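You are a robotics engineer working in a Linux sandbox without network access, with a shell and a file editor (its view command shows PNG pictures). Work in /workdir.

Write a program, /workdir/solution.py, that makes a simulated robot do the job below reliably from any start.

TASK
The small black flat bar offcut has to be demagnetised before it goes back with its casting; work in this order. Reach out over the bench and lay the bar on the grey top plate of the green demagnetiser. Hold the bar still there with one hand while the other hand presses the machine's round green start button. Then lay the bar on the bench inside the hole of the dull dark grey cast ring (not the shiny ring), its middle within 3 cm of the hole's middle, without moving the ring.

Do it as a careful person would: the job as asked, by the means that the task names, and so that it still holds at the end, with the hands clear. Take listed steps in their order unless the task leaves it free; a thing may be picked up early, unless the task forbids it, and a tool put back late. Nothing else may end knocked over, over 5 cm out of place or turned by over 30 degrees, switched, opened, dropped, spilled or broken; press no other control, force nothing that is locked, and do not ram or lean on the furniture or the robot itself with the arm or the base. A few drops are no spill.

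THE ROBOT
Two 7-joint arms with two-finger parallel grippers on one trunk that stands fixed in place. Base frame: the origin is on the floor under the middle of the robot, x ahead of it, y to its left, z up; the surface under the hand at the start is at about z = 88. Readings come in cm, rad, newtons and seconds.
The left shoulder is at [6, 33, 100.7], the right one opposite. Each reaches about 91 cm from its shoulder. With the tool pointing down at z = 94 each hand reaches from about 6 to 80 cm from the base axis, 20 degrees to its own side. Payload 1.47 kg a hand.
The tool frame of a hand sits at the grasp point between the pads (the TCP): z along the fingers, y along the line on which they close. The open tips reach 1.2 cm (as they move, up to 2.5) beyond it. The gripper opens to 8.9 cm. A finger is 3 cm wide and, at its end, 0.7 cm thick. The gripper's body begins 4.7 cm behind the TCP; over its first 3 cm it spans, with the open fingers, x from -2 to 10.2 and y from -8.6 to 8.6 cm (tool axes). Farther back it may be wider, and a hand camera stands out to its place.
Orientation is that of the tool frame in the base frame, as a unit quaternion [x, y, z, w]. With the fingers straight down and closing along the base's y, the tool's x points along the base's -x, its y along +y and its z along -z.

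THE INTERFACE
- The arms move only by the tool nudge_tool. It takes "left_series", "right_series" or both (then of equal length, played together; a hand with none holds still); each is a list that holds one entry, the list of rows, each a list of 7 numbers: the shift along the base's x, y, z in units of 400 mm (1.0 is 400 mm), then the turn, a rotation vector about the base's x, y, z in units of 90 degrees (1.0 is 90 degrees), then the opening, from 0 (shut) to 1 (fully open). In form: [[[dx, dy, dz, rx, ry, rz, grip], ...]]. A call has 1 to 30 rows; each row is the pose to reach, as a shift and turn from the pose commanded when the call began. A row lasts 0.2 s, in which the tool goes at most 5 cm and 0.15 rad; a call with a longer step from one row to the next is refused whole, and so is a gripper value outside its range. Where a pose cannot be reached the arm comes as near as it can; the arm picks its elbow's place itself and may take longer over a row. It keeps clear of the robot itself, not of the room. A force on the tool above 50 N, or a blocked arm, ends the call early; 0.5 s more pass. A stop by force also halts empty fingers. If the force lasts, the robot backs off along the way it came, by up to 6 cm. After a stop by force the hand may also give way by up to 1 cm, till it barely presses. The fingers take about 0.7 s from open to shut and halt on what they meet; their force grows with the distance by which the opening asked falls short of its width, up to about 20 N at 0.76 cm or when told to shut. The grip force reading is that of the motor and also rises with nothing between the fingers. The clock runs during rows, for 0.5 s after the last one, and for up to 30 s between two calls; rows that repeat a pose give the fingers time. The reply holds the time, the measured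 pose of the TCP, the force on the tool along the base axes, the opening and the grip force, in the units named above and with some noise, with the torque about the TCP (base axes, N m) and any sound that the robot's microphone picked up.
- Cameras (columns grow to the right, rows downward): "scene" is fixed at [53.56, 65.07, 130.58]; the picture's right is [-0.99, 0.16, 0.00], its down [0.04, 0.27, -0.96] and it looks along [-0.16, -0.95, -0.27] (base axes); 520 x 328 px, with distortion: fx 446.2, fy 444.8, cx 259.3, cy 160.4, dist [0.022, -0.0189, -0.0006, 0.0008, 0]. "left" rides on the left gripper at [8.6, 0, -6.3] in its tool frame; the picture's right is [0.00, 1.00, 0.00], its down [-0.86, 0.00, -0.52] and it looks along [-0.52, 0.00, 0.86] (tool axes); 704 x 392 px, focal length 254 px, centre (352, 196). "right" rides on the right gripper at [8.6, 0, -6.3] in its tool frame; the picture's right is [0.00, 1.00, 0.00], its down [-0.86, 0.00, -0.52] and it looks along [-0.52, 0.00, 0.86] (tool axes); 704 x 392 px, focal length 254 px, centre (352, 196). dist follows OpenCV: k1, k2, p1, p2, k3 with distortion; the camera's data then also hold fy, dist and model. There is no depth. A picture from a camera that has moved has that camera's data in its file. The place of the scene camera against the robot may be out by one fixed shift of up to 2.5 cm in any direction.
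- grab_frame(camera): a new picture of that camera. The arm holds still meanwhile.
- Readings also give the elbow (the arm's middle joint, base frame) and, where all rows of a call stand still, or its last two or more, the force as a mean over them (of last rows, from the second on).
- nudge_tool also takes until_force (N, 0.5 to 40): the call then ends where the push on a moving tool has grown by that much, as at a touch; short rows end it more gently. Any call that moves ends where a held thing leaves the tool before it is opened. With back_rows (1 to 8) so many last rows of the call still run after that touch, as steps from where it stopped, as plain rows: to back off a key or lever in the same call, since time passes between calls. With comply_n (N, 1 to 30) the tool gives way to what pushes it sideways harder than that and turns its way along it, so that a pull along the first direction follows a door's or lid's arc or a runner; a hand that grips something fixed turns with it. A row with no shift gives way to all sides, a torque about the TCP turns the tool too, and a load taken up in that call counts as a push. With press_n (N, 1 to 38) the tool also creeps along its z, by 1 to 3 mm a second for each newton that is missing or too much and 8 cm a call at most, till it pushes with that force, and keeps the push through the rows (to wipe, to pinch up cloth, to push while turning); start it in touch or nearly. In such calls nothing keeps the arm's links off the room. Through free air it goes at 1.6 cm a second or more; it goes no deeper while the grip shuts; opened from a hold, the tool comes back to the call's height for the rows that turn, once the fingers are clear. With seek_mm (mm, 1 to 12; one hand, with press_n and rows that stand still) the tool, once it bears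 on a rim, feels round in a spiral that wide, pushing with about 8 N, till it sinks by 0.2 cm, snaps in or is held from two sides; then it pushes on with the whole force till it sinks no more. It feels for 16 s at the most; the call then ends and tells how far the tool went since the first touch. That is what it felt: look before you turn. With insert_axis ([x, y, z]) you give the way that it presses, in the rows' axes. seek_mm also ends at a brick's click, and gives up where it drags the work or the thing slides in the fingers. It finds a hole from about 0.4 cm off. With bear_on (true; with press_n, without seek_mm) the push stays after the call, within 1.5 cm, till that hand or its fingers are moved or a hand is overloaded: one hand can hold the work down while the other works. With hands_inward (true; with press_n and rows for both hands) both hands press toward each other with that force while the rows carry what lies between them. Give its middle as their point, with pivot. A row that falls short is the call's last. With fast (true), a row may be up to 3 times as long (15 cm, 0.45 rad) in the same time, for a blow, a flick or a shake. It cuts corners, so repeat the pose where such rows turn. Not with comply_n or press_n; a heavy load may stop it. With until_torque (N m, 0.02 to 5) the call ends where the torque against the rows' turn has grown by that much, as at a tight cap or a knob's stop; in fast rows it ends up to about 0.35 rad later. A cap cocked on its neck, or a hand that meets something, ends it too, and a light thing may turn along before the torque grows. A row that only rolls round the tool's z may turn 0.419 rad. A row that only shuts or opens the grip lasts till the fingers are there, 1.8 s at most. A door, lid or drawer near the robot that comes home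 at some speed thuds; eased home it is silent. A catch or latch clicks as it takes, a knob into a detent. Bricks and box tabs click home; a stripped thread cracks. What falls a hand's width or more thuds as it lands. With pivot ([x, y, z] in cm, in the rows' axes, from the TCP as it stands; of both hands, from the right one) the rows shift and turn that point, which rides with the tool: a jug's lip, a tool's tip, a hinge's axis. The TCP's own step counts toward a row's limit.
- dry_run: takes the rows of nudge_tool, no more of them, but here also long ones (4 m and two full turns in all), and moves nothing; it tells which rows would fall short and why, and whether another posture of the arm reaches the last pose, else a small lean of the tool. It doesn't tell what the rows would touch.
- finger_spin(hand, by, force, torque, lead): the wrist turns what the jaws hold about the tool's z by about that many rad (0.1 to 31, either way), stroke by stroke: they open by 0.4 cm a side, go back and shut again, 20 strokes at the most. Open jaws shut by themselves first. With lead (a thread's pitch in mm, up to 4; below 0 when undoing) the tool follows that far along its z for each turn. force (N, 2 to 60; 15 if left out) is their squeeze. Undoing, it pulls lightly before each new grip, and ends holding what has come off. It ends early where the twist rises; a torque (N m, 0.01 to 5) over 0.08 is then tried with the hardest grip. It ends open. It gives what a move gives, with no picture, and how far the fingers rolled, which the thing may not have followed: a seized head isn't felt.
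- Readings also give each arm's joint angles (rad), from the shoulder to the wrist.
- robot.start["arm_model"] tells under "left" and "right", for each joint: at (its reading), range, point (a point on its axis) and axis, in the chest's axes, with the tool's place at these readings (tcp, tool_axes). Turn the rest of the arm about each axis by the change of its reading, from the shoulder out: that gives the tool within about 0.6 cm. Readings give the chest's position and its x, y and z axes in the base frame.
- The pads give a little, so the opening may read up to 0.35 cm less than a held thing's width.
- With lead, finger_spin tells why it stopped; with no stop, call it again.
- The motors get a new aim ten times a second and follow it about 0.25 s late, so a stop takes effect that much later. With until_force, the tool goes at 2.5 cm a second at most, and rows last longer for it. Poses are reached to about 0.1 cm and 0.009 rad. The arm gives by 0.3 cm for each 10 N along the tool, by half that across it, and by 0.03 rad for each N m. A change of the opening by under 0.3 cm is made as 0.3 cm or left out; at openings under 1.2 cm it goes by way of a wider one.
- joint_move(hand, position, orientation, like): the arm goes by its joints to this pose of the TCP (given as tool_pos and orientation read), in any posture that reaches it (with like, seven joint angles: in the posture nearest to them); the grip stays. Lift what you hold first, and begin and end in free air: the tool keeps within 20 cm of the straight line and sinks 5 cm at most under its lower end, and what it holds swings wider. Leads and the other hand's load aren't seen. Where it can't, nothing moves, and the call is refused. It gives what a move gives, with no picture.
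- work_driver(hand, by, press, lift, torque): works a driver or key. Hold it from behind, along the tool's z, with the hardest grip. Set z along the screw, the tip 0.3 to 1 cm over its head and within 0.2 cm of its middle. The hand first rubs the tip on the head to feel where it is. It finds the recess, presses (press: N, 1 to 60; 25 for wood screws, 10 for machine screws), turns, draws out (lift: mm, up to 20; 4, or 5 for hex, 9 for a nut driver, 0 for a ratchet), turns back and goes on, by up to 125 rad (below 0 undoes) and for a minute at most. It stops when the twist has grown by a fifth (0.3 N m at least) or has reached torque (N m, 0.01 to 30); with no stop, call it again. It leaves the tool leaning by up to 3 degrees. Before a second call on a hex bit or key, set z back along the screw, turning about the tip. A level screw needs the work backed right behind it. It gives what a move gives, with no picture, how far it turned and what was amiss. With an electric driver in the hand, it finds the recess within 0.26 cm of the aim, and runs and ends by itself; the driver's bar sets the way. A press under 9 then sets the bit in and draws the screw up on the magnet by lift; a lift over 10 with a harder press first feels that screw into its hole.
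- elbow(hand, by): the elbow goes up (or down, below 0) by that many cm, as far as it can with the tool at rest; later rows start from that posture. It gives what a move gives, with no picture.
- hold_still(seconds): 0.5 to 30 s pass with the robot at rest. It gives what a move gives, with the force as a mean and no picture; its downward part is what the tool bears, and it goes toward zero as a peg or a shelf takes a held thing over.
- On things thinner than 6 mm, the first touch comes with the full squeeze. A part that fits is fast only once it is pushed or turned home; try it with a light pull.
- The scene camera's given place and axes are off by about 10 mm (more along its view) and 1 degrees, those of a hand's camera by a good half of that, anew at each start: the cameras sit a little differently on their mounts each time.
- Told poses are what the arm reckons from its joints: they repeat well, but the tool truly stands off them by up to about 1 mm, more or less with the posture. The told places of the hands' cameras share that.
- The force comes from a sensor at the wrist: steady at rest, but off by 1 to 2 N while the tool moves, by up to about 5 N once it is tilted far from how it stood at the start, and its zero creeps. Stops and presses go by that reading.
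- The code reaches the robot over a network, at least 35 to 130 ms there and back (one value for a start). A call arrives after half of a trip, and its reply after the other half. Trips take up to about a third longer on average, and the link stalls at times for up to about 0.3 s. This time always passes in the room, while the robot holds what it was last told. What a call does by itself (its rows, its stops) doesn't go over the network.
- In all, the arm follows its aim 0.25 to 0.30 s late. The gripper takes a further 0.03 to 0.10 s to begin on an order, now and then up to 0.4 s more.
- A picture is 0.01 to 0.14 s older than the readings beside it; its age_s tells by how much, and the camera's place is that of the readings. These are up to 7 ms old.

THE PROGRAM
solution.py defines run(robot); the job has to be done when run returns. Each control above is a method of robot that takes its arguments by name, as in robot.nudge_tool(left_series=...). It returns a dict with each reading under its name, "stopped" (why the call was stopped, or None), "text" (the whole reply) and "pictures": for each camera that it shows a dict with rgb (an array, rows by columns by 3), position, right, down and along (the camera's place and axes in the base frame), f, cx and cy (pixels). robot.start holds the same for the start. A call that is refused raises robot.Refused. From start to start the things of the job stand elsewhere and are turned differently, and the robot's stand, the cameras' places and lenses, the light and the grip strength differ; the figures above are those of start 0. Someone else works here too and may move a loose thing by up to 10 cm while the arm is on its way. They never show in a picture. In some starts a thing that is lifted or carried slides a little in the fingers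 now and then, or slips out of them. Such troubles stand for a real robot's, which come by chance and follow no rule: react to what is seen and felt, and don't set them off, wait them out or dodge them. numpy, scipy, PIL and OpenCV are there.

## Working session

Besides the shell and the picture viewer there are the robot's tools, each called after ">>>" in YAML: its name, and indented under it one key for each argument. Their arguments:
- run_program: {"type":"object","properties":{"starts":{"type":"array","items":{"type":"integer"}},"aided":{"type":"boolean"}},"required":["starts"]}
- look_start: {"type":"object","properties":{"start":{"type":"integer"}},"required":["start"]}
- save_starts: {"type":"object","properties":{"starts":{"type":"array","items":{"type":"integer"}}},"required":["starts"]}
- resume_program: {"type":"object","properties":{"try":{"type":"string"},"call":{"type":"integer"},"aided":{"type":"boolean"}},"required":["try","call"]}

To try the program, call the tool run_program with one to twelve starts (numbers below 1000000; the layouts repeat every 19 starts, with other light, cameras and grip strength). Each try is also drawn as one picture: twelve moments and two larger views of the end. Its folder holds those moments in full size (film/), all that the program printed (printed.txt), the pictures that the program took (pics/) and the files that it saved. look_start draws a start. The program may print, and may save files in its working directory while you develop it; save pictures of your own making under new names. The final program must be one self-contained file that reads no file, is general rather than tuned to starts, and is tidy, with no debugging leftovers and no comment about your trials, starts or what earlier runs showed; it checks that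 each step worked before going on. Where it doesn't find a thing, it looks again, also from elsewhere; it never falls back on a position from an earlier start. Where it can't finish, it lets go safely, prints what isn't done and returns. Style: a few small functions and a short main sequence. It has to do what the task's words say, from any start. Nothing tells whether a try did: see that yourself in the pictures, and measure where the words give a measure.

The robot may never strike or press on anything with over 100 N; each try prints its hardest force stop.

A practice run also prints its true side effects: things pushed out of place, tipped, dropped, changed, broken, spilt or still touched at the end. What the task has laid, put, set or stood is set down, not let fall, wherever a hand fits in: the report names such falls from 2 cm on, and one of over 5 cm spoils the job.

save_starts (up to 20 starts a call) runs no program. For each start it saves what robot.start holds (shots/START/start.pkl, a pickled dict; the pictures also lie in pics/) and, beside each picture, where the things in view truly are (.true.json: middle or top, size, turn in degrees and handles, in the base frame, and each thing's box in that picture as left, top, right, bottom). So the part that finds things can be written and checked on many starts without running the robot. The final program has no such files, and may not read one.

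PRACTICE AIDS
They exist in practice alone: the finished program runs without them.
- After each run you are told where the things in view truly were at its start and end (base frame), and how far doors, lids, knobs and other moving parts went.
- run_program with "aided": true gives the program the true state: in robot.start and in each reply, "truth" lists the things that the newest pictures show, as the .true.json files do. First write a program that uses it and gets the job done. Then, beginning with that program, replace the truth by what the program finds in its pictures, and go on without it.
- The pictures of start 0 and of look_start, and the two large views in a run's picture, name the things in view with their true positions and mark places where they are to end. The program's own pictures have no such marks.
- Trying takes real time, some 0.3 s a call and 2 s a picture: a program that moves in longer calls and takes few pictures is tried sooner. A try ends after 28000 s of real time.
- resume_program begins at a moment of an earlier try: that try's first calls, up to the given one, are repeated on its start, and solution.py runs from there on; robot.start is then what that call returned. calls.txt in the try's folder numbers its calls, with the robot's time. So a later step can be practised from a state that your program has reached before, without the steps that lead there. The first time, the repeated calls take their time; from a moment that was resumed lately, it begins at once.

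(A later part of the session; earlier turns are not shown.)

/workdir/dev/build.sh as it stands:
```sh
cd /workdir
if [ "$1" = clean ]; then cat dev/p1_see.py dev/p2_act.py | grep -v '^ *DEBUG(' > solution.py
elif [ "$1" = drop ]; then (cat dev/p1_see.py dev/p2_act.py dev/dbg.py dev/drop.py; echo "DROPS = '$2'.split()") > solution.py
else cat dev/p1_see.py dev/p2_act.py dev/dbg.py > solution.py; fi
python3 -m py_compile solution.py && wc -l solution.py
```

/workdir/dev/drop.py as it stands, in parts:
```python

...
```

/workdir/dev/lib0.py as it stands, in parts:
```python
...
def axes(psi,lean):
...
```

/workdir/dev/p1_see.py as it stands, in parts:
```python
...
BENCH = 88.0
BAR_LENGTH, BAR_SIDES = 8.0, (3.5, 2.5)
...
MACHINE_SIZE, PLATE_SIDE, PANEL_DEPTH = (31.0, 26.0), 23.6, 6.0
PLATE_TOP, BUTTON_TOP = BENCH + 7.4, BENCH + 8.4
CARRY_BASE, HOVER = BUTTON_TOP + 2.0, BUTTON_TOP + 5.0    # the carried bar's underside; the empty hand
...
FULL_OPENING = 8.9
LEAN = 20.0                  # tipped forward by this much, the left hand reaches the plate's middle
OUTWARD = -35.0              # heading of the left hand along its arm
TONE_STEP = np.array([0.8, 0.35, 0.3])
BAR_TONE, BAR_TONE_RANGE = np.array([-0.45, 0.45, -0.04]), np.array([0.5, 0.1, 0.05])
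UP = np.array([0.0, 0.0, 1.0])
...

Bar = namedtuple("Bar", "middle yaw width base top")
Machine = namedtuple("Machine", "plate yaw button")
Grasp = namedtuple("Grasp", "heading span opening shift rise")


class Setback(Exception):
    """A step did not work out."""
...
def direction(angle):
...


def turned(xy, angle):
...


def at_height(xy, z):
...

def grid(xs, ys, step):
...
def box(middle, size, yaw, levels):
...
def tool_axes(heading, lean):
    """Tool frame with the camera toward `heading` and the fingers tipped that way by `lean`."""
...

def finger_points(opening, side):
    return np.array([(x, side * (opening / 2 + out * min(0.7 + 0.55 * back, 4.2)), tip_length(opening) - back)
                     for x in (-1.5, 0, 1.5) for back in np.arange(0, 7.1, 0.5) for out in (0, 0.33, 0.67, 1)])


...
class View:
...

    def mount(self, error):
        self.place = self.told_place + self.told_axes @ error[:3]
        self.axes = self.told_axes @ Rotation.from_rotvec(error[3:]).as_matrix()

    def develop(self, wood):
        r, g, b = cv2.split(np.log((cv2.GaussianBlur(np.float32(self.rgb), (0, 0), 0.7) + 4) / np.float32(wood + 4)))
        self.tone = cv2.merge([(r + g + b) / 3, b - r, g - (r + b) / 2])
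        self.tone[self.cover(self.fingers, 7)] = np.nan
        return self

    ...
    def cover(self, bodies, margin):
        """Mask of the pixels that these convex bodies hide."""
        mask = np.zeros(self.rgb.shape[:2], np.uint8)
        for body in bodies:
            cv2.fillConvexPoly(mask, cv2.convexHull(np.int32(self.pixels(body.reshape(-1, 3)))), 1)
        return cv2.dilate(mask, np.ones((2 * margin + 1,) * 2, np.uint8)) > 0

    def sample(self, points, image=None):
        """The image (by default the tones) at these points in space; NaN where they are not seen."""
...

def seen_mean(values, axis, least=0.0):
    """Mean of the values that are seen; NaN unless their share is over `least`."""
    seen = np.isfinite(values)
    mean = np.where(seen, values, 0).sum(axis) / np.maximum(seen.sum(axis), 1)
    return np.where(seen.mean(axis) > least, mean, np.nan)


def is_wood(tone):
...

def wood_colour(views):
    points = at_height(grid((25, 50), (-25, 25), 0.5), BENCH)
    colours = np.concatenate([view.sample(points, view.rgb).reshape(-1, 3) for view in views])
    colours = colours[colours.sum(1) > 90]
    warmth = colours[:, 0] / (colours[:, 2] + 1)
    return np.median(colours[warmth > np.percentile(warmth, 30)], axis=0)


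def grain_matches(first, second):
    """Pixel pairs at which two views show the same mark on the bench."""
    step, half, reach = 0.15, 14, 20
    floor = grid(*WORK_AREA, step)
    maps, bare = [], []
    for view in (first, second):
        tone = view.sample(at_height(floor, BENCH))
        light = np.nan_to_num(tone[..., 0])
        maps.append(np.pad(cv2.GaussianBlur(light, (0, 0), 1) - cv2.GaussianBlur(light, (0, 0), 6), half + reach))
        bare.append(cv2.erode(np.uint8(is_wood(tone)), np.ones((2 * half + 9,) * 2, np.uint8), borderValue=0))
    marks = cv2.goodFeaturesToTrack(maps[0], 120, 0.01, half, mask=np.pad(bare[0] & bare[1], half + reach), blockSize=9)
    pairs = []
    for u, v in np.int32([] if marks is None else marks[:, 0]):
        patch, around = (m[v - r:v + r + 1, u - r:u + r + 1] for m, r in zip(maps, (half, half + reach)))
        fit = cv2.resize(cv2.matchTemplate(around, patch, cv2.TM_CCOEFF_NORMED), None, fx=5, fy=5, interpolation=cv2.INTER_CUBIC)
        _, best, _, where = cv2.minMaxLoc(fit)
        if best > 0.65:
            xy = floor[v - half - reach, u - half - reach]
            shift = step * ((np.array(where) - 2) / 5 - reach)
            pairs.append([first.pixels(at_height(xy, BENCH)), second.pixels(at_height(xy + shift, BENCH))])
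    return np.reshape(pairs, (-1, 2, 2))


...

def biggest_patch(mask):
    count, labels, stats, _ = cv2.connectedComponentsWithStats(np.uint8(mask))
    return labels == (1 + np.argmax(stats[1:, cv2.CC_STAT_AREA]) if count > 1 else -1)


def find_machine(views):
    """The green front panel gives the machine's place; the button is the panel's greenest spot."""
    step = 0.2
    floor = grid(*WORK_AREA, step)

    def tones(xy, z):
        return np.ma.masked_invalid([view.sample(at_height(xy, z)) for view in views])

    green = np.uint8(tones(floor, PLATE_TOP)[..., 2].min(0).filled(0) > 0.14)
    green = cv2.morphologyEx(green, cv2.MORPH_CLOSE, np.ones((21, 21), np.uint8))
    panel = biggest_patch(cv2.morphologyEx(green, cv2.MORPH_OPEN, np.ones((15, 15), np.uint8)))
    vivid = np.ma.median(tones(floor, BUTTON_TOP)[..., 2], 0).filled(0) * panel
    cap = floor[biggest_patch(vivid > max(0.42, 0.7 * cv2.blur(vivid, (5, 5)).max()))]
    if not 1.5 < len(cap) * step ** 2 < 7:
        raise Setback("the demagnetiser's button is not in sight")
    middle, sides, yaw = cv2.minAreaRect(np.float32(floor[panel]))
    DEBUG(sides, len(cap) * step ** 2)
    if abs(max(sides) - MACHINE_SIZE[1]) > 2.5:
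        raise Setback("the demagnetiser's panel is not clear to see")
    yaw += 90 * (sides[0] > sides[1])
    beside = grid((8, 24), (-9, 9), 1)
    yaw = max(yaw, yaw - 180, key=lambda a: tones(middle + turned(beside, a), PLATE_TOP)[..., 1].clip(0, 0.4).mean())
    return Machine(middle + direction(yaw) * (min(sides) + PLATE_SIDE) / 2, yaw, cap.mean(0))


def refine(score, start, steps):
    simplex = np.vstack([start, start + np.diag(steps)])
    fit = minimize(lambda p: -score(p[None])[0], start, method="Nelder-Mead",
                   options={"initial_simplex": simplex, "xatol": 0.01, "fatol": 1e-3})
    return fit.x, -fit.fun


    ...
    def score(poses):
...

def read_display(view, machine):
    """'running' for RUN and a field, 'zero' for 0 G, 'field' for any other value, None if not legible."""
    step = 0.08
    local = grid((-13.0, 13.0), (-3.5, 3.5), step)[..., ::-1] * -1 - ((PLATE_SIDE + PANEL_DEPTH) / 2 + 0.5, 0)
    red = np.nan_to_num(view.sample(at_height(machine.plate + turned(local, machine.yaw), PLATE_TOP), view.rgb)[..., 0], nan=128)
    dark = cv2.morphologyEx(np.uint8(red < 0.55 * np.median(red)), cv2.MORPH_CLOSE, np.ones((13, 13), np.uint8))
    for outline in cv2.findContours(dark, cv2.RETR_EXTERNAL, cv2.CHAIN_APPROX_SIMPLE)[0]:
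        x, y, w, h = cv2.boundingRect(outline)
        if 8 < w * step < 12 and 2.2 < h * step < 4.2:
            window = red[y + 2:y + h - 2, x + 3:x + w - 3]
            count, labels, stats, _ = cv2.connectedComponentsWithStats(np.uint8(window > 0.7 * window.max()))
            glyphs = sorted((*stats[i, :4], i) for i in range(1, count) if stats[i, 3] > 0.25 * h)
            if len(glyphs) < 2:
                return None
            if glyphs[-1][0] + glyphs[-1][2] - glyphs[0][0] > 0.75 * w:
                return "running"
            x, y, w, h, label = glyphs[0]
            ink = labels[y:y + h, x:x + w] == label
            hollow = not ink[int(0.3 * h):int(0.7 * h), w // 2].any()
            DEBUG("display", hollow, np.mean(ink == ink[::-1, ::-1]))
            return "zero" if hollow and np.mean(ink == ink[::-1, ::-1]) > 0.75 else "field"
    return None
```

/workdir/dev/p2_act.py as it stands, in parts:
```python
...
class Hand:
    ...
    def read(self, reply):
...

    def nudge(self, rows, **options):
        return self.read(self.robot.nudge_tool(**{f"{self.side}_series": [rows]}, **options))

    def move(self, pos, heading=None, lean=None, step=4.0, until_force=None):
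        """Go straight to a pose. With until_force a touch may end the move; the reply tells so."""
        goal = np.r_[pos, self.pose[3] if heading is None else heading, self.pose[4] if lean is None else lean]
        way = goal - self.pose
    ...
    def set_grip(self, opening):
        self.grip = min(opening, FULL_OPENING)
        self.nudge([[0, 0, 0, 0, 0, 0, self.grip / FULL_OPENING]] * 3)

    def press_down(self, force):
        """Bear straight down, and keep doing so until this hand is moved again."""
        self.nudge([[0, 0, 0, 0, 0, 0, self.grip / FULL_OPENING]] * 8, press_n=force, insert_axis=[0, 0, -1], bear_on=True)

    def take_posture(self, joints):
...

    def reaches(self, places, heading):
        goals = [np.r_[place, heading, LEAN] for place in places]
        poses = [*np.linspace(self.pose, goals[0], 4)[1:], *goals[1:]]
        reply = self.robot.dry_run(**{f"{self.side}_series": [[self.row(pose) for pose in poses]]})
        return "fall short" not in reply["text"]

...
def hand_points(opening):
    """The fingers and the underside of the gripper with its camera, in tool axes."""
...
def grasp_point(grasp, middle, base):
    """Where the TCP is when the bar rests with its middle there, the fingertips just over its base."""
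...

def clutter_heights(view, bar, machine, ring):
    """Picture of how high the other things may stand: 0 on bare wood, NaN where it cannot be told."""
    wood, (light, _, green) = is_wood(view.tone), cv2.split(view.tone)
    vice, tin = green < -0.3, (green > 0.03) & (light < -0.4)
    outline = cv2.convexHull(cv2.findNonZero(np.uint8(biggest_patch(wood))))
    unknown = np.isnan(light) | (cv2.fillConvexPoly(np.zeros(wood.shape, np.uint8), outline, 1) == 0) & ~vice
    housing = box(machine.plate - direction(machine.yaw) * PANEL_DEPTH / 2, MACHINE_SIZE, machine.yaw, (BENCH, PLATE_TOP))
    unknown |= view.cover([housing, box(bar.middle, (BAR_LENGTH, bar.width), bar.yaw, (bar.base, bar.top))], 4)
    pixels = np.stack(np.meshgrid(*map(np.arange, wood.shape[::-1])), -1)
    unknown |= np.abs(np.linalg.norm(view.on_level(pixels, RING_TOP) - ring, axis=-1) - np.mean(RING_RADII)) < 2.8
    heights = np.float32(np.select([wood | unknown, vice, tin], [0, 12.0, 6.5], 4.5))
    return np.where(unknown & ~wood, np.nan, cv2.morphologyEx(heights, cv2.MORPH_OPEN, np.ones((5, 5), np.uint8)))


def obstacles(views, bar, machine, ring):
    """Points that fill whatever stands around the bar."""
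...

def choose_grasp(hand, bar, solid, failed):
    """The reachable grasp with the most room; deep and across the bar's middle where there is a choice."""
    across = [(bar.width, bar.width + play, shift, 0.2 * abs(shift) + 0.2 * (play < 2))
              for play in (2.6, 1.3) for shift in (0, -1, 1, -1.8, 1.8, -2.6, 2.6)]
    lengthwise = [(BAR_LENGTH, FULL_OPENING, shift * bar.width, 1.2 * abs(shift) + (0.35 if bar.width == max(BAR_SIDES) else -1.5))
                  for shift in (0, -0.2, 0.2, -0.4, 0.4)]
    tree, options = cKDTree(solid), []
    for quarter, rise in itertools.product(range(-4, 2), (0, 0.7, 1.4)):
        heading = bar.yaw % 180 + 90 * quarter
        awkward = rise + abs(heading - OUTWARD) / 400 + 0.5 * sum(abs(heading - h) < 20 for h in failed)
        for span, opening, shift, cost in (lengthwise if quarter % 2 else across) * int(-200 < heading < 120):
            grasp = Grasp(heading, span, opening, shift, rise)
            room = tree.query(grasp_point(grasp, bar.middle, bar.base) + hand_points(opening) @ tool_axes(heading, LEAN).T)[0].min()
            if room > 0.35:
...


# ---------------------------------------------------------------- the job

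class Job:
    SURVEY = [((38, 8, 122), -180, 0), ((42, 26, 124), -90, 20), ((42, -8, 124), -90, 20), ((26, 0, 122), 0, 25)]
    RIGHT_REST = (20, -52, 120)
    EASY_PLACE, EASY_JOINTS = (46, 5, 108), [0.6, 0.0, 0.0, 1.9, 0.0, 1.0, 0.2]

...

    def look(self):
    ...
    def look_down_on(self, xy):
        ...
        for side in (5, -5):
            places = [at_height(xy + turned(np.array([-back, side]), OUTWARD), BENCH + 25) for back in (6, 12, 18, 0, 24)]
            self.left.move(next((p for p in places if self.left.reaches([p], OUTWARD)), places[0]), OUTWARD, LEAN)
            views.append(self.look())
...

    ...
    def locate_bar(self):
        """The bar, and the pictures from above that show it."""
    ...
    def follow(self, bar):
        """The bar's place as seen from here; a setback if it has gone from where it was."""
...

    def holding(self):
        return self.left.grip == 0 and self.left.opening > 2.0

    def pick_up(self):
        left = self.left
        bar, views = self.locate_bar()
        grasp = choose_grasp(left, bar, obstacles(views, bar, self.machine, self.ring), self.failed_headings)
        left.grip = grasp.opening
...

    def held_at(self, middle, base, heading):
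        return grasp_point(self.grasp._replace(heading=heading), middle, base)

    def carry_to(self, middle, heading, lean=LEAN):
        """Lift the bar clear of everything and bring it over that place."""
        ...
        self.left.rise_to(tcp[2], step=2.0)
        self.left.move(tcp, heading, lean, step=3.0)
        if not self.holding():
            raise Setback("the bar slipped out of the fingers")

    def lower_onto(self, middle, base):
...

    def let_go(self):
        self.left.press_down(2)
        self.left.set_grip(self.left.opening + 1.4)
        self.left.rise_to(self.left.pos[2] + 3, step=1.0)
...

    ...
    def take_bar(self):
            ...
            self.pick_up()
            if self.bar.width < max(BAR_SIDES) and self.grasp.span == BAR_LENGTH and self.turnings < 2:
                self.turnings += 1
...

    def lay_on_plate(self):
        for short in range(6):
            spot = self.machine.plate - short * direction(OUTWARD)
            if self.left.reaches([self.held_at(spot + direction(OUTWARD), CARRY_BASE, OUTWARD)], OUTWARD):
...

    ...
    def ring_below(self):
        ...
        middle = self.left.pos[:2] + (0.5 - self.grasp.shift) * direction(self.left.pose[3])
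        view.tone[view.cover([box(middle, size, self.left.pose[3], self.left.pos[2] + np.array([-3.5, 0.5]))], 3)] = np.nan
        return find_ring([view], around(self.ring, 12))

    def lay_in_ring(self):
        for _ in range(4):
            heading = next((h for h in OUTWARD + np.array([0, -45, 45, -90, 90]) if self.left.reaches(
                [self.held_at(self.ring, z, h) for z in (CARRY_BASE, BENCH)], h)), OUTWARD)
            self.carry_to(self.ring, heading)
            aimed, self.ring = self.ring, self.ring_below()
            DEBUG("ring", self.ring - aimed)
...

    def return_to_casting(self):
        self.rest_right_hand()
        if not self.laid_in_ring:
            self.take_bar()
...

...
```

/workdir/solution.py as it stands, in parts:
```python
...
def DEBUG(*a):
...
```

```bash
cd /workdir; python3 - <<'EOF'
def sub(s, old, new):
    assert s.count(old) == 1, (s.count(old), old)
    return s.replace(old, new)

s = open('dev/p1_v2.py').read()

s = sub(s, '''OUTWARD = -35.0              # heading of the left hand along its arm
TONE_STEP = np.array([0.8, 0.35, 0.3])
''', '''OUTWARD = -35.0              # heading of the left hand along its arm
TONE_STEP = np.array([0.8, 0.35, 0.3])      # a clear difference in each of a View's tones
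''')
s = sub(s, '''Bar = namedtuple("Bar", "middle yaw width base top")
Machine = namedtuple("Machine", "plate yaw button")
Grasp = namedtuple("Grasp", "heading span opening shift rise")
''', '''Bar = namedtuple("Bar", "middle yaw width base top")
Machine = namedtuple("Machine", "plate yaw button")                 # yaw points from the panel to the plate
Grasp = namedtuple("Grasp", "heading span opening shift rise")      # shift, rise: off the bar's middle and base
''')
s = sub(s, '''def finger_points(opening, side):
''', '''def finger_points(opening, side):
    """Points that fill one finger, in tool axes."""
''')
s = sub(s, '''    def mount(self, error):
        self.place = self.told_place + self.told_axes @ error[:3]
        self.axes = self.told_axes @ Rotation.from_rotvec(error[3:]).as_matrix()

    def develop(self, wood):
        r, g, b = cv2.split(np.log((cv2.GaussianBlur(np.float32(self.rgb), (0, 0), 0.7) + 4) / np.float32(wood + 4)))
''', '''    def mount(self, error):
        """Allow for a shift and a turn of the camera on its mount."""
        self.place = self.told_place + self.told_axes @ error[:3]
        self.axes = self.told_axes @ Rotation.from_rotvec(error[3:]).as_matrix()

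    def develop(self, wood):
        """Work out the tones from the wood's colour; the fingers are blanked."""
        r, g, b = cv2.split(np.log((blurred(np.float32(self.rgb), 0.7) + 4) / np.float32(wood + 4)))
''')
s = sub(s, '''        return cv2.dilate(mask, np.ones((2 * margin + 1,) * 2, np.uint8)) > 0
''', '''        return cv2.dilate(mask, square(2 * margin + 1)) > 0
''')
s = sub(s, '''def seen_mean(values, axis, least=0.0):
''', '''def square(side):
    return np.ones((side, side), np.uint8)


def blurred(image, sigma):
    return cv2.GaussianBlur(image, (0, 0), sigma)


def biggest_patch(mask):
    count, labels, stats, _ = cv2.connectedComponentsWithStats(np.uint8(mask))
    return labels == (1 + np.argmax(stats[1:, cv2.CC_STAT_AREA]) if count > 1 else -1)


def seen_mean(values, axis, least=0.0):
''')
s = sub(s, '''def biggest_patch(mask):
    count, labels, stats, _ = cv2.connectedComponentsWithStats(np.uint8(mask))
    return labels == (1 + np.argmax(stats[1:, cv2.CC_STAT_AREA]) if count > 1 else -1)


def find_machine''', '''def find_machine''')
s = sub(s, '''def wood_colour(views):
''', '''def wood_colour(views):
    """The colour of the bench in this light."""
''')
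s = sub(s, '''        maps.append(np.pad(cv2.GaussianBlur(light, (0, 0), 1) - cv2.GaussianBlur(light, (0, 0), 6), half + reach))
        bare.append(cv2.erode(np.uint8(is_wood(tone)), np.ones((2 * half + 9,) * 2, np.uint8), borderValue=0))
    marks = cv2.goodFeaturesToTrack(maps[0], 120, 0.01, half, mask=np.pad(bare[0] & bare[1], half + reach), blockSize=9)
    pairs = []
    for u, v in np.int32([] if marks is None else marks[:, 0]):
        patch, around = (m[v - r:v + r + 1, u - r:u + r + 1] for m, r in zip(maps, (half, half + reach)))
        fit = cv2.resize(cv2.matchTemplate(around, patch, cv2.TM_CCOEFF_NORMED), None, fx=5, fy=5, interpolation=cv2.INTER_CUBIC)
        _, best, _, where = cv2.minMaxLoc(fit)
''', '''        maps.append(np.pad(blurred(light, 1) - blurred(light, 6), half + reach))
        bare.append(np.pad(cv2.erode(np.uint8(is_wood(tone)), square(2 * half + 9), borderValue=0), half + reach))
    marks = cv2.goodFeaturesToTrack(maps[0], 120, 0.01, half, mask=bare[0] & bare[1], blockSize=9)
    pairs = []
    for u, v in np.int32([] if marks is None else marks[:, 0]):
        patch, window = (m[v - r:v + r + 1, u - r:u + r + 1] for m, r in zip(maps, (half, half + reach)))
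        fit = cv2.matchTemplate(window, patch, cv2.TM_CCOEFF_NORMED)
        _, best, _, where = cv2.minMaxLoc(cv2.resize(fit, None, fx=5, fy=5, interpolation=cv2.INTER_CUBIC))
''')
s = sub(s, '''    green = cv2.morphologyEx(green, cv2.MORPH_CLOSE, np.ones((21, 21), np.uint8))
    panel = biggest_patch(cv2.morphologyEx(green, cv2.MORPH_OPEN, np.ones((15, 15), np.uint8)))
''', '''    green = cv2.morphologyEx(green, cv2.MORPH_CLOSE, square(21))
    panel = biggest_patch(cv2.morphologyEx(green, cv2.MORPH_OPEN, square(15)))
''')
s = sub(s, '''    beside = grid((8, 24), (-9, 9), 1)
''', '''    beside = grid((8, 24), (-9, 9), 1)      # the plate lies on the panel's grey side
''')
s = sub(s, '''def refine(score, start, steps):
''', '''def refine(score, start, steps):
    """The best-scoring parameters near `start`, and their score."""
''')
old = s[s.index('def read_display'):]
s = s.replace(old, '''def display_window(view, machine):
    """The inside of the display as seen square on, or None."""
    step = 0.08
    local = -grid((-13.0, 13.0), (-3.5, 3.5), step)[..., ::-1] - ((PLATE_SIDE + PANEL_DEPTH) / 2 + 0.5, 0)
    panel = at_height(machine.plate + turned(local, machine.yaw), PLATE_TOP)
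    red = np.nan_to_num(view.sample(panel, view.rgb)[..., 0], nan=128)
    dark = cv2.morphologyEx(np.uint8(red < 0.55 * np.median(red)), cv2.MORPH_CLOSE, square(13))
    for outline in cv2.findContours(dark, cv2.RETR_EXTERNAL, cv2.CHAIN_APPROX_SIMPLE)[0]:
        x, y, w, h = cv2.boundingRect(outline)
        if 8 < w * step < 12 and 2.2 < h * step < 4.2:
            return red[y + 2:y + h - 2, x + 3:x + w - 3]
    return None


def read_display(view, machine):
    """'running' for RUN and a field, 'zero' for 0 G, 'field' for any other value, None if not legible."""
    window = display_window(view, machine)
    if window is None:
        return None
    height, width = window.shape
    count, labels, stats, _ = cv2.connectedComponentsWithStats(np.uint8(window > 0.7 * window.max()))
    glyphs = sorted((*stats[i, :4], i) for i in range(1, count) if stats[i, 3] > height / 4 + 1)
    if len(glyphs) < 2:
        return None
    x, y, w, h, label = glyphs[0]
    if glyphs[-1][0] + glyphs[-1][2] - x > 0.75 * (width + 6):
        return "running"
    ink = labels[y:y + h, x:x + w] == label
    hollow = not ink[int(0.3 * h):int(0.7 * h), w // 2].any()
    DEBUG("display", hollow, np.mean(ink == ink[::-1, ::-1]))
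    return "zero" if hollow and np.mean(ink == ink[::-1, ::-1]) > 0.75 else "field"
''')
open('dev/p1_see.py', 'w').write(s)

s = open('dev/p2_v2.py').read()
s = sub(s, '''    def nudge(self, rows, **options):
        return self.read(self.robot.nudge_tool(**{f"{self.side}_series": [rows]}, **options))
''', '''    def nudge(self, rows, **options):
        return self.read(self.robot.nudge_tool(**{f"{self.side}_series": [rows]}, **options))

    def stay(self, count, **options):
        self.nudge([[0, 0, 0, 0, 0, 0, self.grip / FULL_OPENING]] * count, **options)
''')
s = sub(s, '''        self.nudge([[0, 0, 0, 0, 0, 0, self.grip / FULL_OPENING]] * 3)
''', '''        self.stay(3)
''')
s = sub(s, '''        self.nudge([[0, 0, 0, 0, 0, 0, self.grip / FULL_OPENING]] * 8, press_n=force, insert_axis=[0, 0, -1], bear_on=True)
''', '''        self.stay(8, press_n=force, insert_axis=[0, 0, -1], bear_on=True)
''')
s = sub(s, '''    def reaches(self, places, heading):
''', '''    def reaches(self, places, heading):
        """Whether the arm can go through these places, one after the other."""
''')
s = sub(s, '''    housing = box(machine.plate - direction(machine.yaw) * PANEL_DEPTH / 2, MACHINE_SIZE, machine.yaw, (BENCH, PLATE_TOP))
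    unknown |= view.cover([housing, box(bar.middle, (BAR_LENGTH, bar.width), bar.yaw, (bar.base, bar.top))], 4)
''', '''    housing = machine.plate - direction(machine.yaw) * PANEL_DEPTH / 2
    unknown |= view.cover([box(housing, MACHINE_SIZE, machine.yaw, (BENCH, PLATE_TOP)),
                           box(bar.middle, (BAR_LENGTH, bar.width), bar.yaw, (bar.base, bar.top))], 4)
''')
s = sub(s, "np.ones((5, 5), np.uint8)", "square(5)")
old = s[s.index('def choose_grasp'):s.index('# ---------------------------------------------------------------- the job')]
s = s.replace(old, '''def possible_grasps(bar):
    """Each grasp with its cost: best is deep and across the middle, but by its ends for a bar on edge."""
    across = [(bar.width, bar.width + play, shift, 0.2 * abs(shift) + 0.2 * (play < 2))
              for play in (2.6, 1.3) for shift in (0, -1, 1, -1.8, 1.8, -2.6, 2.6)]
    by_ends = [(BAR_LENGTH, FULL_OPENING, shift * bar.width, 1.2 * abs(shift) + (-1.5 if on_edge(bar) else 0.35))
               for shift in (0, -0.2, 0.2, -0.4, 0.4)]
    for quarter, rise in itertools.product(range(-4, 2), (0, 0.7, 1.4)):
        heading = bar.yaw % 180 + 90 * quarter
        if -200 < heading < 120:
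            for span, opening, shift, cost in by_ends if quarter % 2 else across:
                yield Grasp(heading, span, opening, shift, rise), cost + rise + abs(heading - OUTWARD) / 400


def choose_grasp(hand, bar, solid, failed_headings):
    """The reachable grasp with the most room for its cost."""
    tree, options = cKDTree(solid), []
    for grasp, cost in possible_grasps(bar):
        body = hand_points(grasp.opening) @ tool_axes(grasp.heading, LEAN).T
        room = tree.query(grasp_point(grasp, bar.middle, bar.base) + body)[0].min()
        failures = sum(abs(grasp.heading - heading) < 20 for heading in failed_headings)
        if room > 0.35:
            options.append((min(room, 1.3) - cost - 0.5 * failures, grasp))
    DEBUG("grasps", [(round(o[0], 2), np.round(o[1], 1)) for o in sorted(options, reverse=True)[:4]])
    for _, grasp in sorted(options, reverse=True):
        tcp = grasp_point(grasp, bar.middle, bar.base)
        if hand.reaches([hover_point(tcp), tcp], grasp.heading):
            return grasp
    raise Setback("there is no room to take hold of the bar")


''')
s = sub(s, '''def clutter_heights(view''', '''def hover_point(tcp):
    return at_height(tcp[:2], max(tcp[2] + 4, HOVER))


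def on_edge(bar):
    return bar.width < max(BAR_SIDES)


def clutter_heights(view''')
s = sub(s, '''class Job:
    SURVEY =''', '''class Job:
    """What is known of the bench so far, and the steps of the work."""

    SURVEY =''')
s = sub(s, '''            places = [at_height(xy + turned(np.array([-back, side]), OUTWARD), BENCH + 25) for back in (6, 12, 18, 0, 24)]
''', '''            offsets = np.array([(-back, side) for back in (6, 12, 18, 0, 24)])
            places = at_height(xy + turned(offsets, OUTWARD), BENCH + 25)
''')
old = s[s.index('    def pick_up(self):'):s.index('    def held_at(')]
s = s.replace(old, '''    def approach(self, bar, grasp):
        """Come down over the bar in two steps, correcting the aim by a picture after each."""
        self.left.grip = grasp.opening
        for way_point in (hover_point, lambda tcp: tcp + 3.5 * UP):
            self.left.move(way_point(grasp_point(grasp, bar.middle, bar.base)), grasp.heading, step=2.5)
            seen = self.follow(bar)
            bar, grasp = seen, grasp._replace(heading=grasp.heading + seen.yaw - bar.yaw)
        return bar, grasp

    def close_on(self, bar, grasp):
        """Feel the way down to the bar and grip it."""
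        left, tcp = self.left, grasp_point(grasp, bar.middle, bar.base)
        left.move(tcp + 3.3 * UP, grasp.heading)
        if left.move(tcp, step=0.6, until_force=5)["stopped"] and left.pos[2] > tcp[2] + 0.5:
            raise Setback("the fingers met something on their way down")
        face = box(bar.middle, (0.7 * BAR_LENGTH, 0.3 * bar.width), bar.yaw, [bar.top])
        if is_wood(self.look().sample(face)).any():
            raise Setback("the bar is no longer between the fingers")
        self.bar, self.grasp = bar, grasp
        left.set_grip(0)
        if not self.holding() or abs(left.opening - grasp.span) > 1.2:
            left.set_grip(grasp.opening)
            raise Setback("the fingers did not close on the bar")

    def pick_up(self):
        bar, views = self.locate_bar()
        solid = obstacles(views, bar, self.machine, self.ring)
        bar, grasp = self.approach(bar, choose_grasp(self.left, bar, solid, self.failed_headings))
        self.failed_headings.append(grasp.heading)
        self.close_on(bar, grasp)
        self.failed_headings.clear()

''')
s = sub(s, '''    def holding(self):
        return self.left.grip == 0 and self.left.opening > 2.0
''', '''    def holding(self):
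        return self.left.grip == 0 and self.left.opening > 2.0

    def check_hold(self):
        if not self.holding():
            raise Setback("the bar slipped out of the fingers")
''')
s = sub(s, '''        self.left.move(tcp, heading, lean, step=3.0)
        if not self.holding():
            raise Setback("the bar slipped out of the fingers")
''', '''        self.left.move(tcp, heading, lean, step=3.0)
        self.check_hold()
''')
s = sub(s, '''        if not self.holding():
            raise Setback("the bar slipped out of the fingers")
        if not touched:''', '''        self.check_hold()
        if not touched:''')
s = sub(s, '''    def let_go(self):
''', '''    def let_go(self):
        """Open while the bar bears lightly on its support, and draw back upward."""
''')
s = sub(s, "if self.bar.width < max(BAR_SIDES) and self.grasp.span", "if on_edge(self.bar) and self.grasp.span")
s = sub(s, '''    def lay_on_plate(self):
''', '''    def lay_on_plate(self):
        """Lay the bar on the plate, as near its middle as the arm reaches, and keep holding it down."""
''')
s = sub(s, '''        view.tone[view.cover([box(middle, size, self.left.pose[3], self.left.pos[2] + np.array([-3.5, 0.5]))], 3)] = np.nan
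''', '''        held = box(middle, size, self.left.pose[3], self.left.pos[2] + np.array([-3.5, 0.5]))
        view.tone[view.cover([held], 3)] = np.nan
''')
s = sub(s, '''    def lay_in_ring(self):
        for _ in range(4):
            heading = next((h for h in OUTWARD + np.array([0, -45, 45, -90, 90]) if self.left.reaches(
                [self.held_at(self.ring, z, h) for z in (CARRY_BASE, BENCH)], h)), OUTWARD)
            self.carry_to(self.ring, heading)
''', '''    def heading_at_ring(self):
        for heading in OUTWARD + np.array([0, -45, 45, -90, 90]):
            if self.left.reaches([self.held_at(self.ring, z, heading) for z in (CARRY_BASE, BENCH)], heading):
                return heading
        return OUTWARD

    def lay_in_ring(self):
        for _ in range(4):
            self.carry_to(self.ring, self.heading_at_ring())
''')
s = sub(s, '''    def return_to_casting(self):
''', '''    def return_to_casting(self):
        """Lay the bar in the ring, and measure in pictures from above that it lies in the middle."""
''')
open('dev/p2_act.py', 'w').write(s)
EOF
sh dev/build.sh clean; awk 'length>120 {print NR": "length": "$0}' solution.py; sed -n '/^class Job/,$p' solution.py
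```

```text
790 solution.py
class Job:
    """What is known of the bench so far, and the steps of the work."""

    SURVEY = [((38, 8, 122), -180, 0), ((42, 26, 124), -90, 20), ((42, -8, 124), -90, 20), ((26, 0, 122), 0, 25)]
    RIGHT_REST = (20, -52, 120)
    EASY_PLACE, EASY_JOINTS = (46, 5, 108), [0.6, 0.0, 0.0, 1.9, 0.0, 1.0, 0.2]

    def __init__(self, robot):
        self.robot, self.left, self.right = robot, Hand(robot, "left"), Hand(robot, "right")
        self.wood = self.camera_error = self.machine = self.ring = self.bar_near = None
        self.bar = self.grasp = None
        self.surveys = self.turnings = self.setbacks_in_hand = 0
        self.failed_headings, self.laid_in_ring = [], False

    def look(self):
        view = self.left.picture()
        view.mount(self.camera_error)
        return view.develop(self.wood)

    def look_down_on(self, xy):
        """Two pictures from over that place, or from as near to it as the arm reaches."""
        self.left.rise_to(HOVER)
        views = []
        for side in (5, -5):
            offsets = np.array([(-back, side) for back in (6, 12, 18, 0, 24)])
            places = at_height(xy + turned(offsets, OUTWARD), BENCH + 25)
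            self.left.move(next((p for p in places if self.left.reaches([p], OUTWARD)), places[0]), OUTWARD, LEAN)
            views.append(self.look())
        return views

    def survey(self):
        """Look over the whole bench, each time from other places, for the machine, the ring and the bar."""
        self.left.rise_to(HOVER)
        aside = 6 * direction(130 * self.surveys) * (self.surveys > 0)
        self.surveys += 1
        views = []
        for place, heading, lean in self.SURVEY:
            self.left.move(place + at_height(aside, 0), heading, lean)
            views.append(self.left.picture())
        self.wood = wood_colour(views)
        self.camera_error = camera_error([view.develop(self.wood) for view in views])
        for view in views:
            view.mount(self.camera_error)
            view.develop(self.wood)
        self.machine, self.ring = find_machine(views), find_ring(views)
        self.bar_near = find_bar(views, self.machine, self.ring).middle

    def locate_bar(self):
        """The bar, and the pictures from above that show it."""
        if self.bar_near is None:
            self.survey()
        for _ in range(3):
            near, self.bar_near = self.bar_near, None
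            views = self.look_down_on(near)
            bar = find_bar(views, self.machine, self.ring, around(near, 16))
            self.bar_near = bar.middle
            if np.linalg.norm(bar.middle - near) < 5:
                break
        return bar, views

    def follow(self, bar):
        """The bar's place as seen from here; a setback if it has gone from where it was."""
        seen, score = fit_bar([self.look()], bar)
        if score < 0.25 or np.linalg.norm(seen.middle - bar.middle) > 0.7 or abs(seen.yaw - bar.yaw) > 6:
            raise Setback("the bar is no longer where it was seen")
        return seen

    def holding(self):
        return self.left.grip == 0 and self.left.opening > 2.0

    def check_hold(self):
        if not self.holding():
            raise Setback("the bar slipped out of the fingers")

    def approach(self, bar, grasp):
        """Come down over the bar in two steps, correcting the aim by a picture after each."""
        self.left.grip = grasp.opening
        for way_point in (hover_point, lambda tcp: tcp + 3.5 * UP):
            self.left.move(way_point(grasp_point(grasp, bar.middle, bar.base)), grasp.heading, step=2.5)
            seen = self.follow(bar)
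            bar, grasp = seen, grasp._replace(heading=grasp.heading + seen.yaw - bar.yaw)
        return bar, grasp

    def close_on(self, bar, grasp):
        """Feel the way down to the bar and grip it."""
        left, tcp = self.left, grasp_point(grasp, bar.middle, bar.base)
        left.move(tcp + 3.3 * UP, grasp.heading)
        if left.move(tcp, step=0.6, until_force=5)["stopped"] and left.pos[2] > tcp[2] + 0.5:
            raise Setback("the fingers met something on their way down")
        face = box(bar.middle, (0.7 * BAR_LENGTH, 0.3 * bar.width), bar.yaw, [bar.top])
        if is_wood(self.look().sample(face)).any():
            raise Setback("the bar is no longer between the fingers")
        self.bar, self.grasp = bar, grasp
        left.set_grip(0)
        if not self.holding() or abs(left.opening - grasp.span) > 1.2:
            left.set_grip(grasp.opening)
            raise Setback("the fingers did not close on the bar")

    def pick_up(self):
        bar, views = self.locate_bar()
        solid = obstacles(views, bar, self.machine, self.ring)
        bar, grasp = self.approach(bar, choose_grasp(self.left, bar, solid, self.failed_headings))
        self.failed_headings.append(grasp.heading)
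        self.close_on(bar, grasp)
        self.failed_headings.clear()

    def held_at(self, middle, base, heading):
        return grasp_point(self.grasp._replace(heading=heading), middle, base)

    def carry_to(self, middle, heading, lean=LEAN):
        """Lift the bar clear of everything and bring it over that place."""
        tcp = self.held_at(middle, CARRY_BASE, heading)
        self.left.rise_to(tcp[2], step=2.0)
        self.left.move(tcp, heading, lean, step=3.0)
        self.check_hold()

    def lower_onto(self, middle, base):
        """Bring the bar down until it bears on that surface; tells how much higher than usual the hand stands."""
        left = self.left
        tcp = self.held_at(middle, base, left.pose[3])
        left.move(tcp + 2.8 * UP, step=2.0)
        touched = left.move(tcp - 2.2 * UP, step=0.4, until_force=7)["stopped"]
        self.check_hold()
        if not touched:
            raise Setback("the bar did not come to bear")
        return left.pos[2] - tcp[2] + self.grasp.rise

    def let_go(self):
        """Open while the bar bears lightly on its support, and draw back upward."""
        self.left.press_down(2)
        self.left.set_grip(self.left.opening + 1.4)
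        self.left.rise_to(self.left.pos[2] + 3, step=1.0)
        self.left.rise_to(HOVER)

    def turn_flat(self):
        """Set a bar that stands on a narrow face down on the plate, tipped so far that it settles on a wide one."""
        self.bar_near = self.machine.plate + turned(np.array([-3.0, 4.0]), self.machine.yaw)
        self.carry_to(self.bar_near, -180, LEAN - 45)
        self.left.move(self.left.pos - 5 * UP, step=0.4, until_force=7)
        self.let_go()

    def take_bar(self):
        if not self.holding():
            self.pick_up()
            if on_edge(self.bar) and self.grasp.span == BAR_LENGTH and self.turnings < 2:
                self.turnings += 1
                self.turn_flat()
                raise Setback("the bar stood on a narrow face and had to be turned over")

    def lay_on_plate(self):
        """Lay the bar on the plate, as near its middle as the arm reaches, and keep holding it down."""
        for short in range(6):
            spot = self.machine.plate - short * direction(OUTWARD)
            if self.left.reaches([self.held_at(spot + direction(OUTWARD), CARRY_BASE, OUTWARD)], OUTWARD):
                break
        self.carry_to(spot, OUTWARD)
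        high = self.lower_onto(spot, PLATE_TOP)
        if high > 0.35:             # held shallow or askew: let it settle, and take it deeper
            self.left.set_grip(self.left.opening + 0.9)
            self.left.move(self.left.pos - high * UP, step=0.4, until_force=5)
            self.left.set_grip(0)
            self.grasp = self.grasp._replace(rise=0)
        self.left.press_down(7)
        if not self.holding() or self.left.push < -2:
            raise Setback("the bar is not held down on the plate")

    def press_start(self):
        """Press the button and watch the display until the cycle has ended at 0 G."""
        right, button = self.right, self.machine.button
        watch = at_height(button + turned(np.array([-4.0, -2.0]), self.machine.yaw), BUTTON_TOP + 10)
        on_button = at_height(button, BUTTON_TOP + tip_length(0))
        right.move(watch, 180, 0)
        right.move(on_button + 1.2 * UP, step=2.5)
        clicked = "click" in right.move(on_button - 1.0 * UP, step=0.3, until_force=8)["text"]
        right.move(on_button + 2 * UP)
        right.move(watch)
        shown = [read_display(right.picture(), self.machine)]
        while len(shown) < 2 or shown[-1] in ("running", None) and len(shown) < 6:
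            self.left.read(self.robot.hold_still(seconds=5))
            shown.append(read_display(right.picture(), self.machine))
        if not (clicked or "running" in shown) or shown[-1] != "zero" or not self.holding():
            raise Setback(f"the demagnetiser did not run down to 0 G (its display: {shown[-1]})")

    def rest_right_hand(self):
        self.right.grip = 0
        self.right.rise_to(BUTTON_TOP + 9)
        self.right.move(self.RIGHT_REST, 180, 0)

    def demagnetise(self):
        self.rest_right_hand()
        self.take_bar()
        self.lay_on_plate()
        self.press_start()

    def ring_below(self):
        """The ring's middle, seen past the held bar."""
        view = self.look()
        size = (BAR_LENGTH + 2, 4) if self.grasp.span < BAR_LENGTH else (4.5, BAR_LENGTH)
        middle = self.left.pos[:2] + (0.5 - self.grasp.shift) * direction(self.left.pose[3])
        held = box(middle, size, self.left.pose[3], self.left.pos[2] + np.array([-3.5, 0.5]))
        view.tone[view.cover([held], 3)] = np.nan
        return find_ring([view], around(self.ring, 12))

    def heading_at_ring(self):
        for heading in OUTWARD + np.array([0, -45, 45, -90, 90]):
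            if self.left.reaches([self.held_at(self.ring, z, heading) for z in (CARRY_BASE, BENCH)], heading):
                return heading
        return OUTWARD

    def lay_in_ring(self):
        for _ in range(4):
            self.carry_to(self.ring, self.heading_at_ring())
            aimed, self.ring = self.ring, self.ring_below()
            if np.linalg.norm(self.ring - aimed) < 1.0:
                break
        self.lower_onto(self.ring, BENCH)
        self.laid_in_ring, self.bar_near = True, self.ring
        self.let_go()

    def return_to_casting(self):
        """Lay the bar in the ring, and measure in pictures from above that it lies in the middle."""
        self.rest_right_hand()
        if not self.laid_in_ring:
            self.take_bar()
            self.lay_in_ring()
        bar, views = self.locate_bar()
        self.ring = find_ring(views, around(self.ring, 12))
        off = np.linalg.norm(bar.middle - self.ring)
        self.laid_in_ring = off < 2.3 and bar.base < BENCH + 0.5
        if not self.laid_in_ring:
            raise Setback("the bar does not lie on the bench in the middle of the ring")
        print(f"The bar lies {off:.1f} cm from the middle of the ring.")

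    def recover(self):
        """After a setback: a hand without the bar opens and draws back, to look for it afresh."""
        reply = self.robot.hold_still(seconds=0.5)
        self.left.read(reply)
        self.right.read(reply)
        self.rest_right_hand()
        if self.left.grip == 0 and not self.holding():
            self.bar_near = self.left.pos[:2]
            self.left.set_grip(FULL_OPENING / 2)
        self.left.rise_to(HOVER)
        if abs(self.left.joints[0] - self.EASY_JOINTS[0]) > 1.3:        # the shoulder is wound towards its stop
            self.left.move(self.EASY_PLACE, OUTWARD, LEAN, step=3.0)
            self.left.take_posture(self.EASY_JOINTS)
        self.setbacks_in_hand = (self.setbacks_in_hand + 1) * self.holding()
        if self.setbacks_in_hand > 1:
            self.put_back()

    def put_back(self):
        """Lay the bar back where it was taken from and draw both hands away; all is then looked for afresh."""
        self.rest_right_hand()
        if self.holding():
            self.carry_to(self.bar.middle, self.grasp.heading)
            self.lower_onto(self.bar.middle, self.bar.base)
            self.let_go()
        self.bar_near, self.setbacks_in_hand = None, 0


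def persist(job, step, tries=12):
    """Try a step until it works out; tells whether it did."""
    for attempt in range(tries):
        try:
            if attempt:
                job.recover()
            step()
            return True
        except (Setback, job.robot.Refused) as why:
            print(f"Setback: {why}.")
    return False


def run(robot):
    job = Job(robot)
    if not persist(job, job.demagnetise):
        print("Not done: the bar is neither demagnetised nor in the ring.")
    elif not persist(job, job.return_to_casting):
        print("Not done: the bar is demagnetised, but does not lie in the ring.")
    else:
        print("Done.")
        return
    persist(job, job.put_back, tries=3)
```

```bash
cd /workdir; sh dev/build.sh
```

```text
835 solution.py
```

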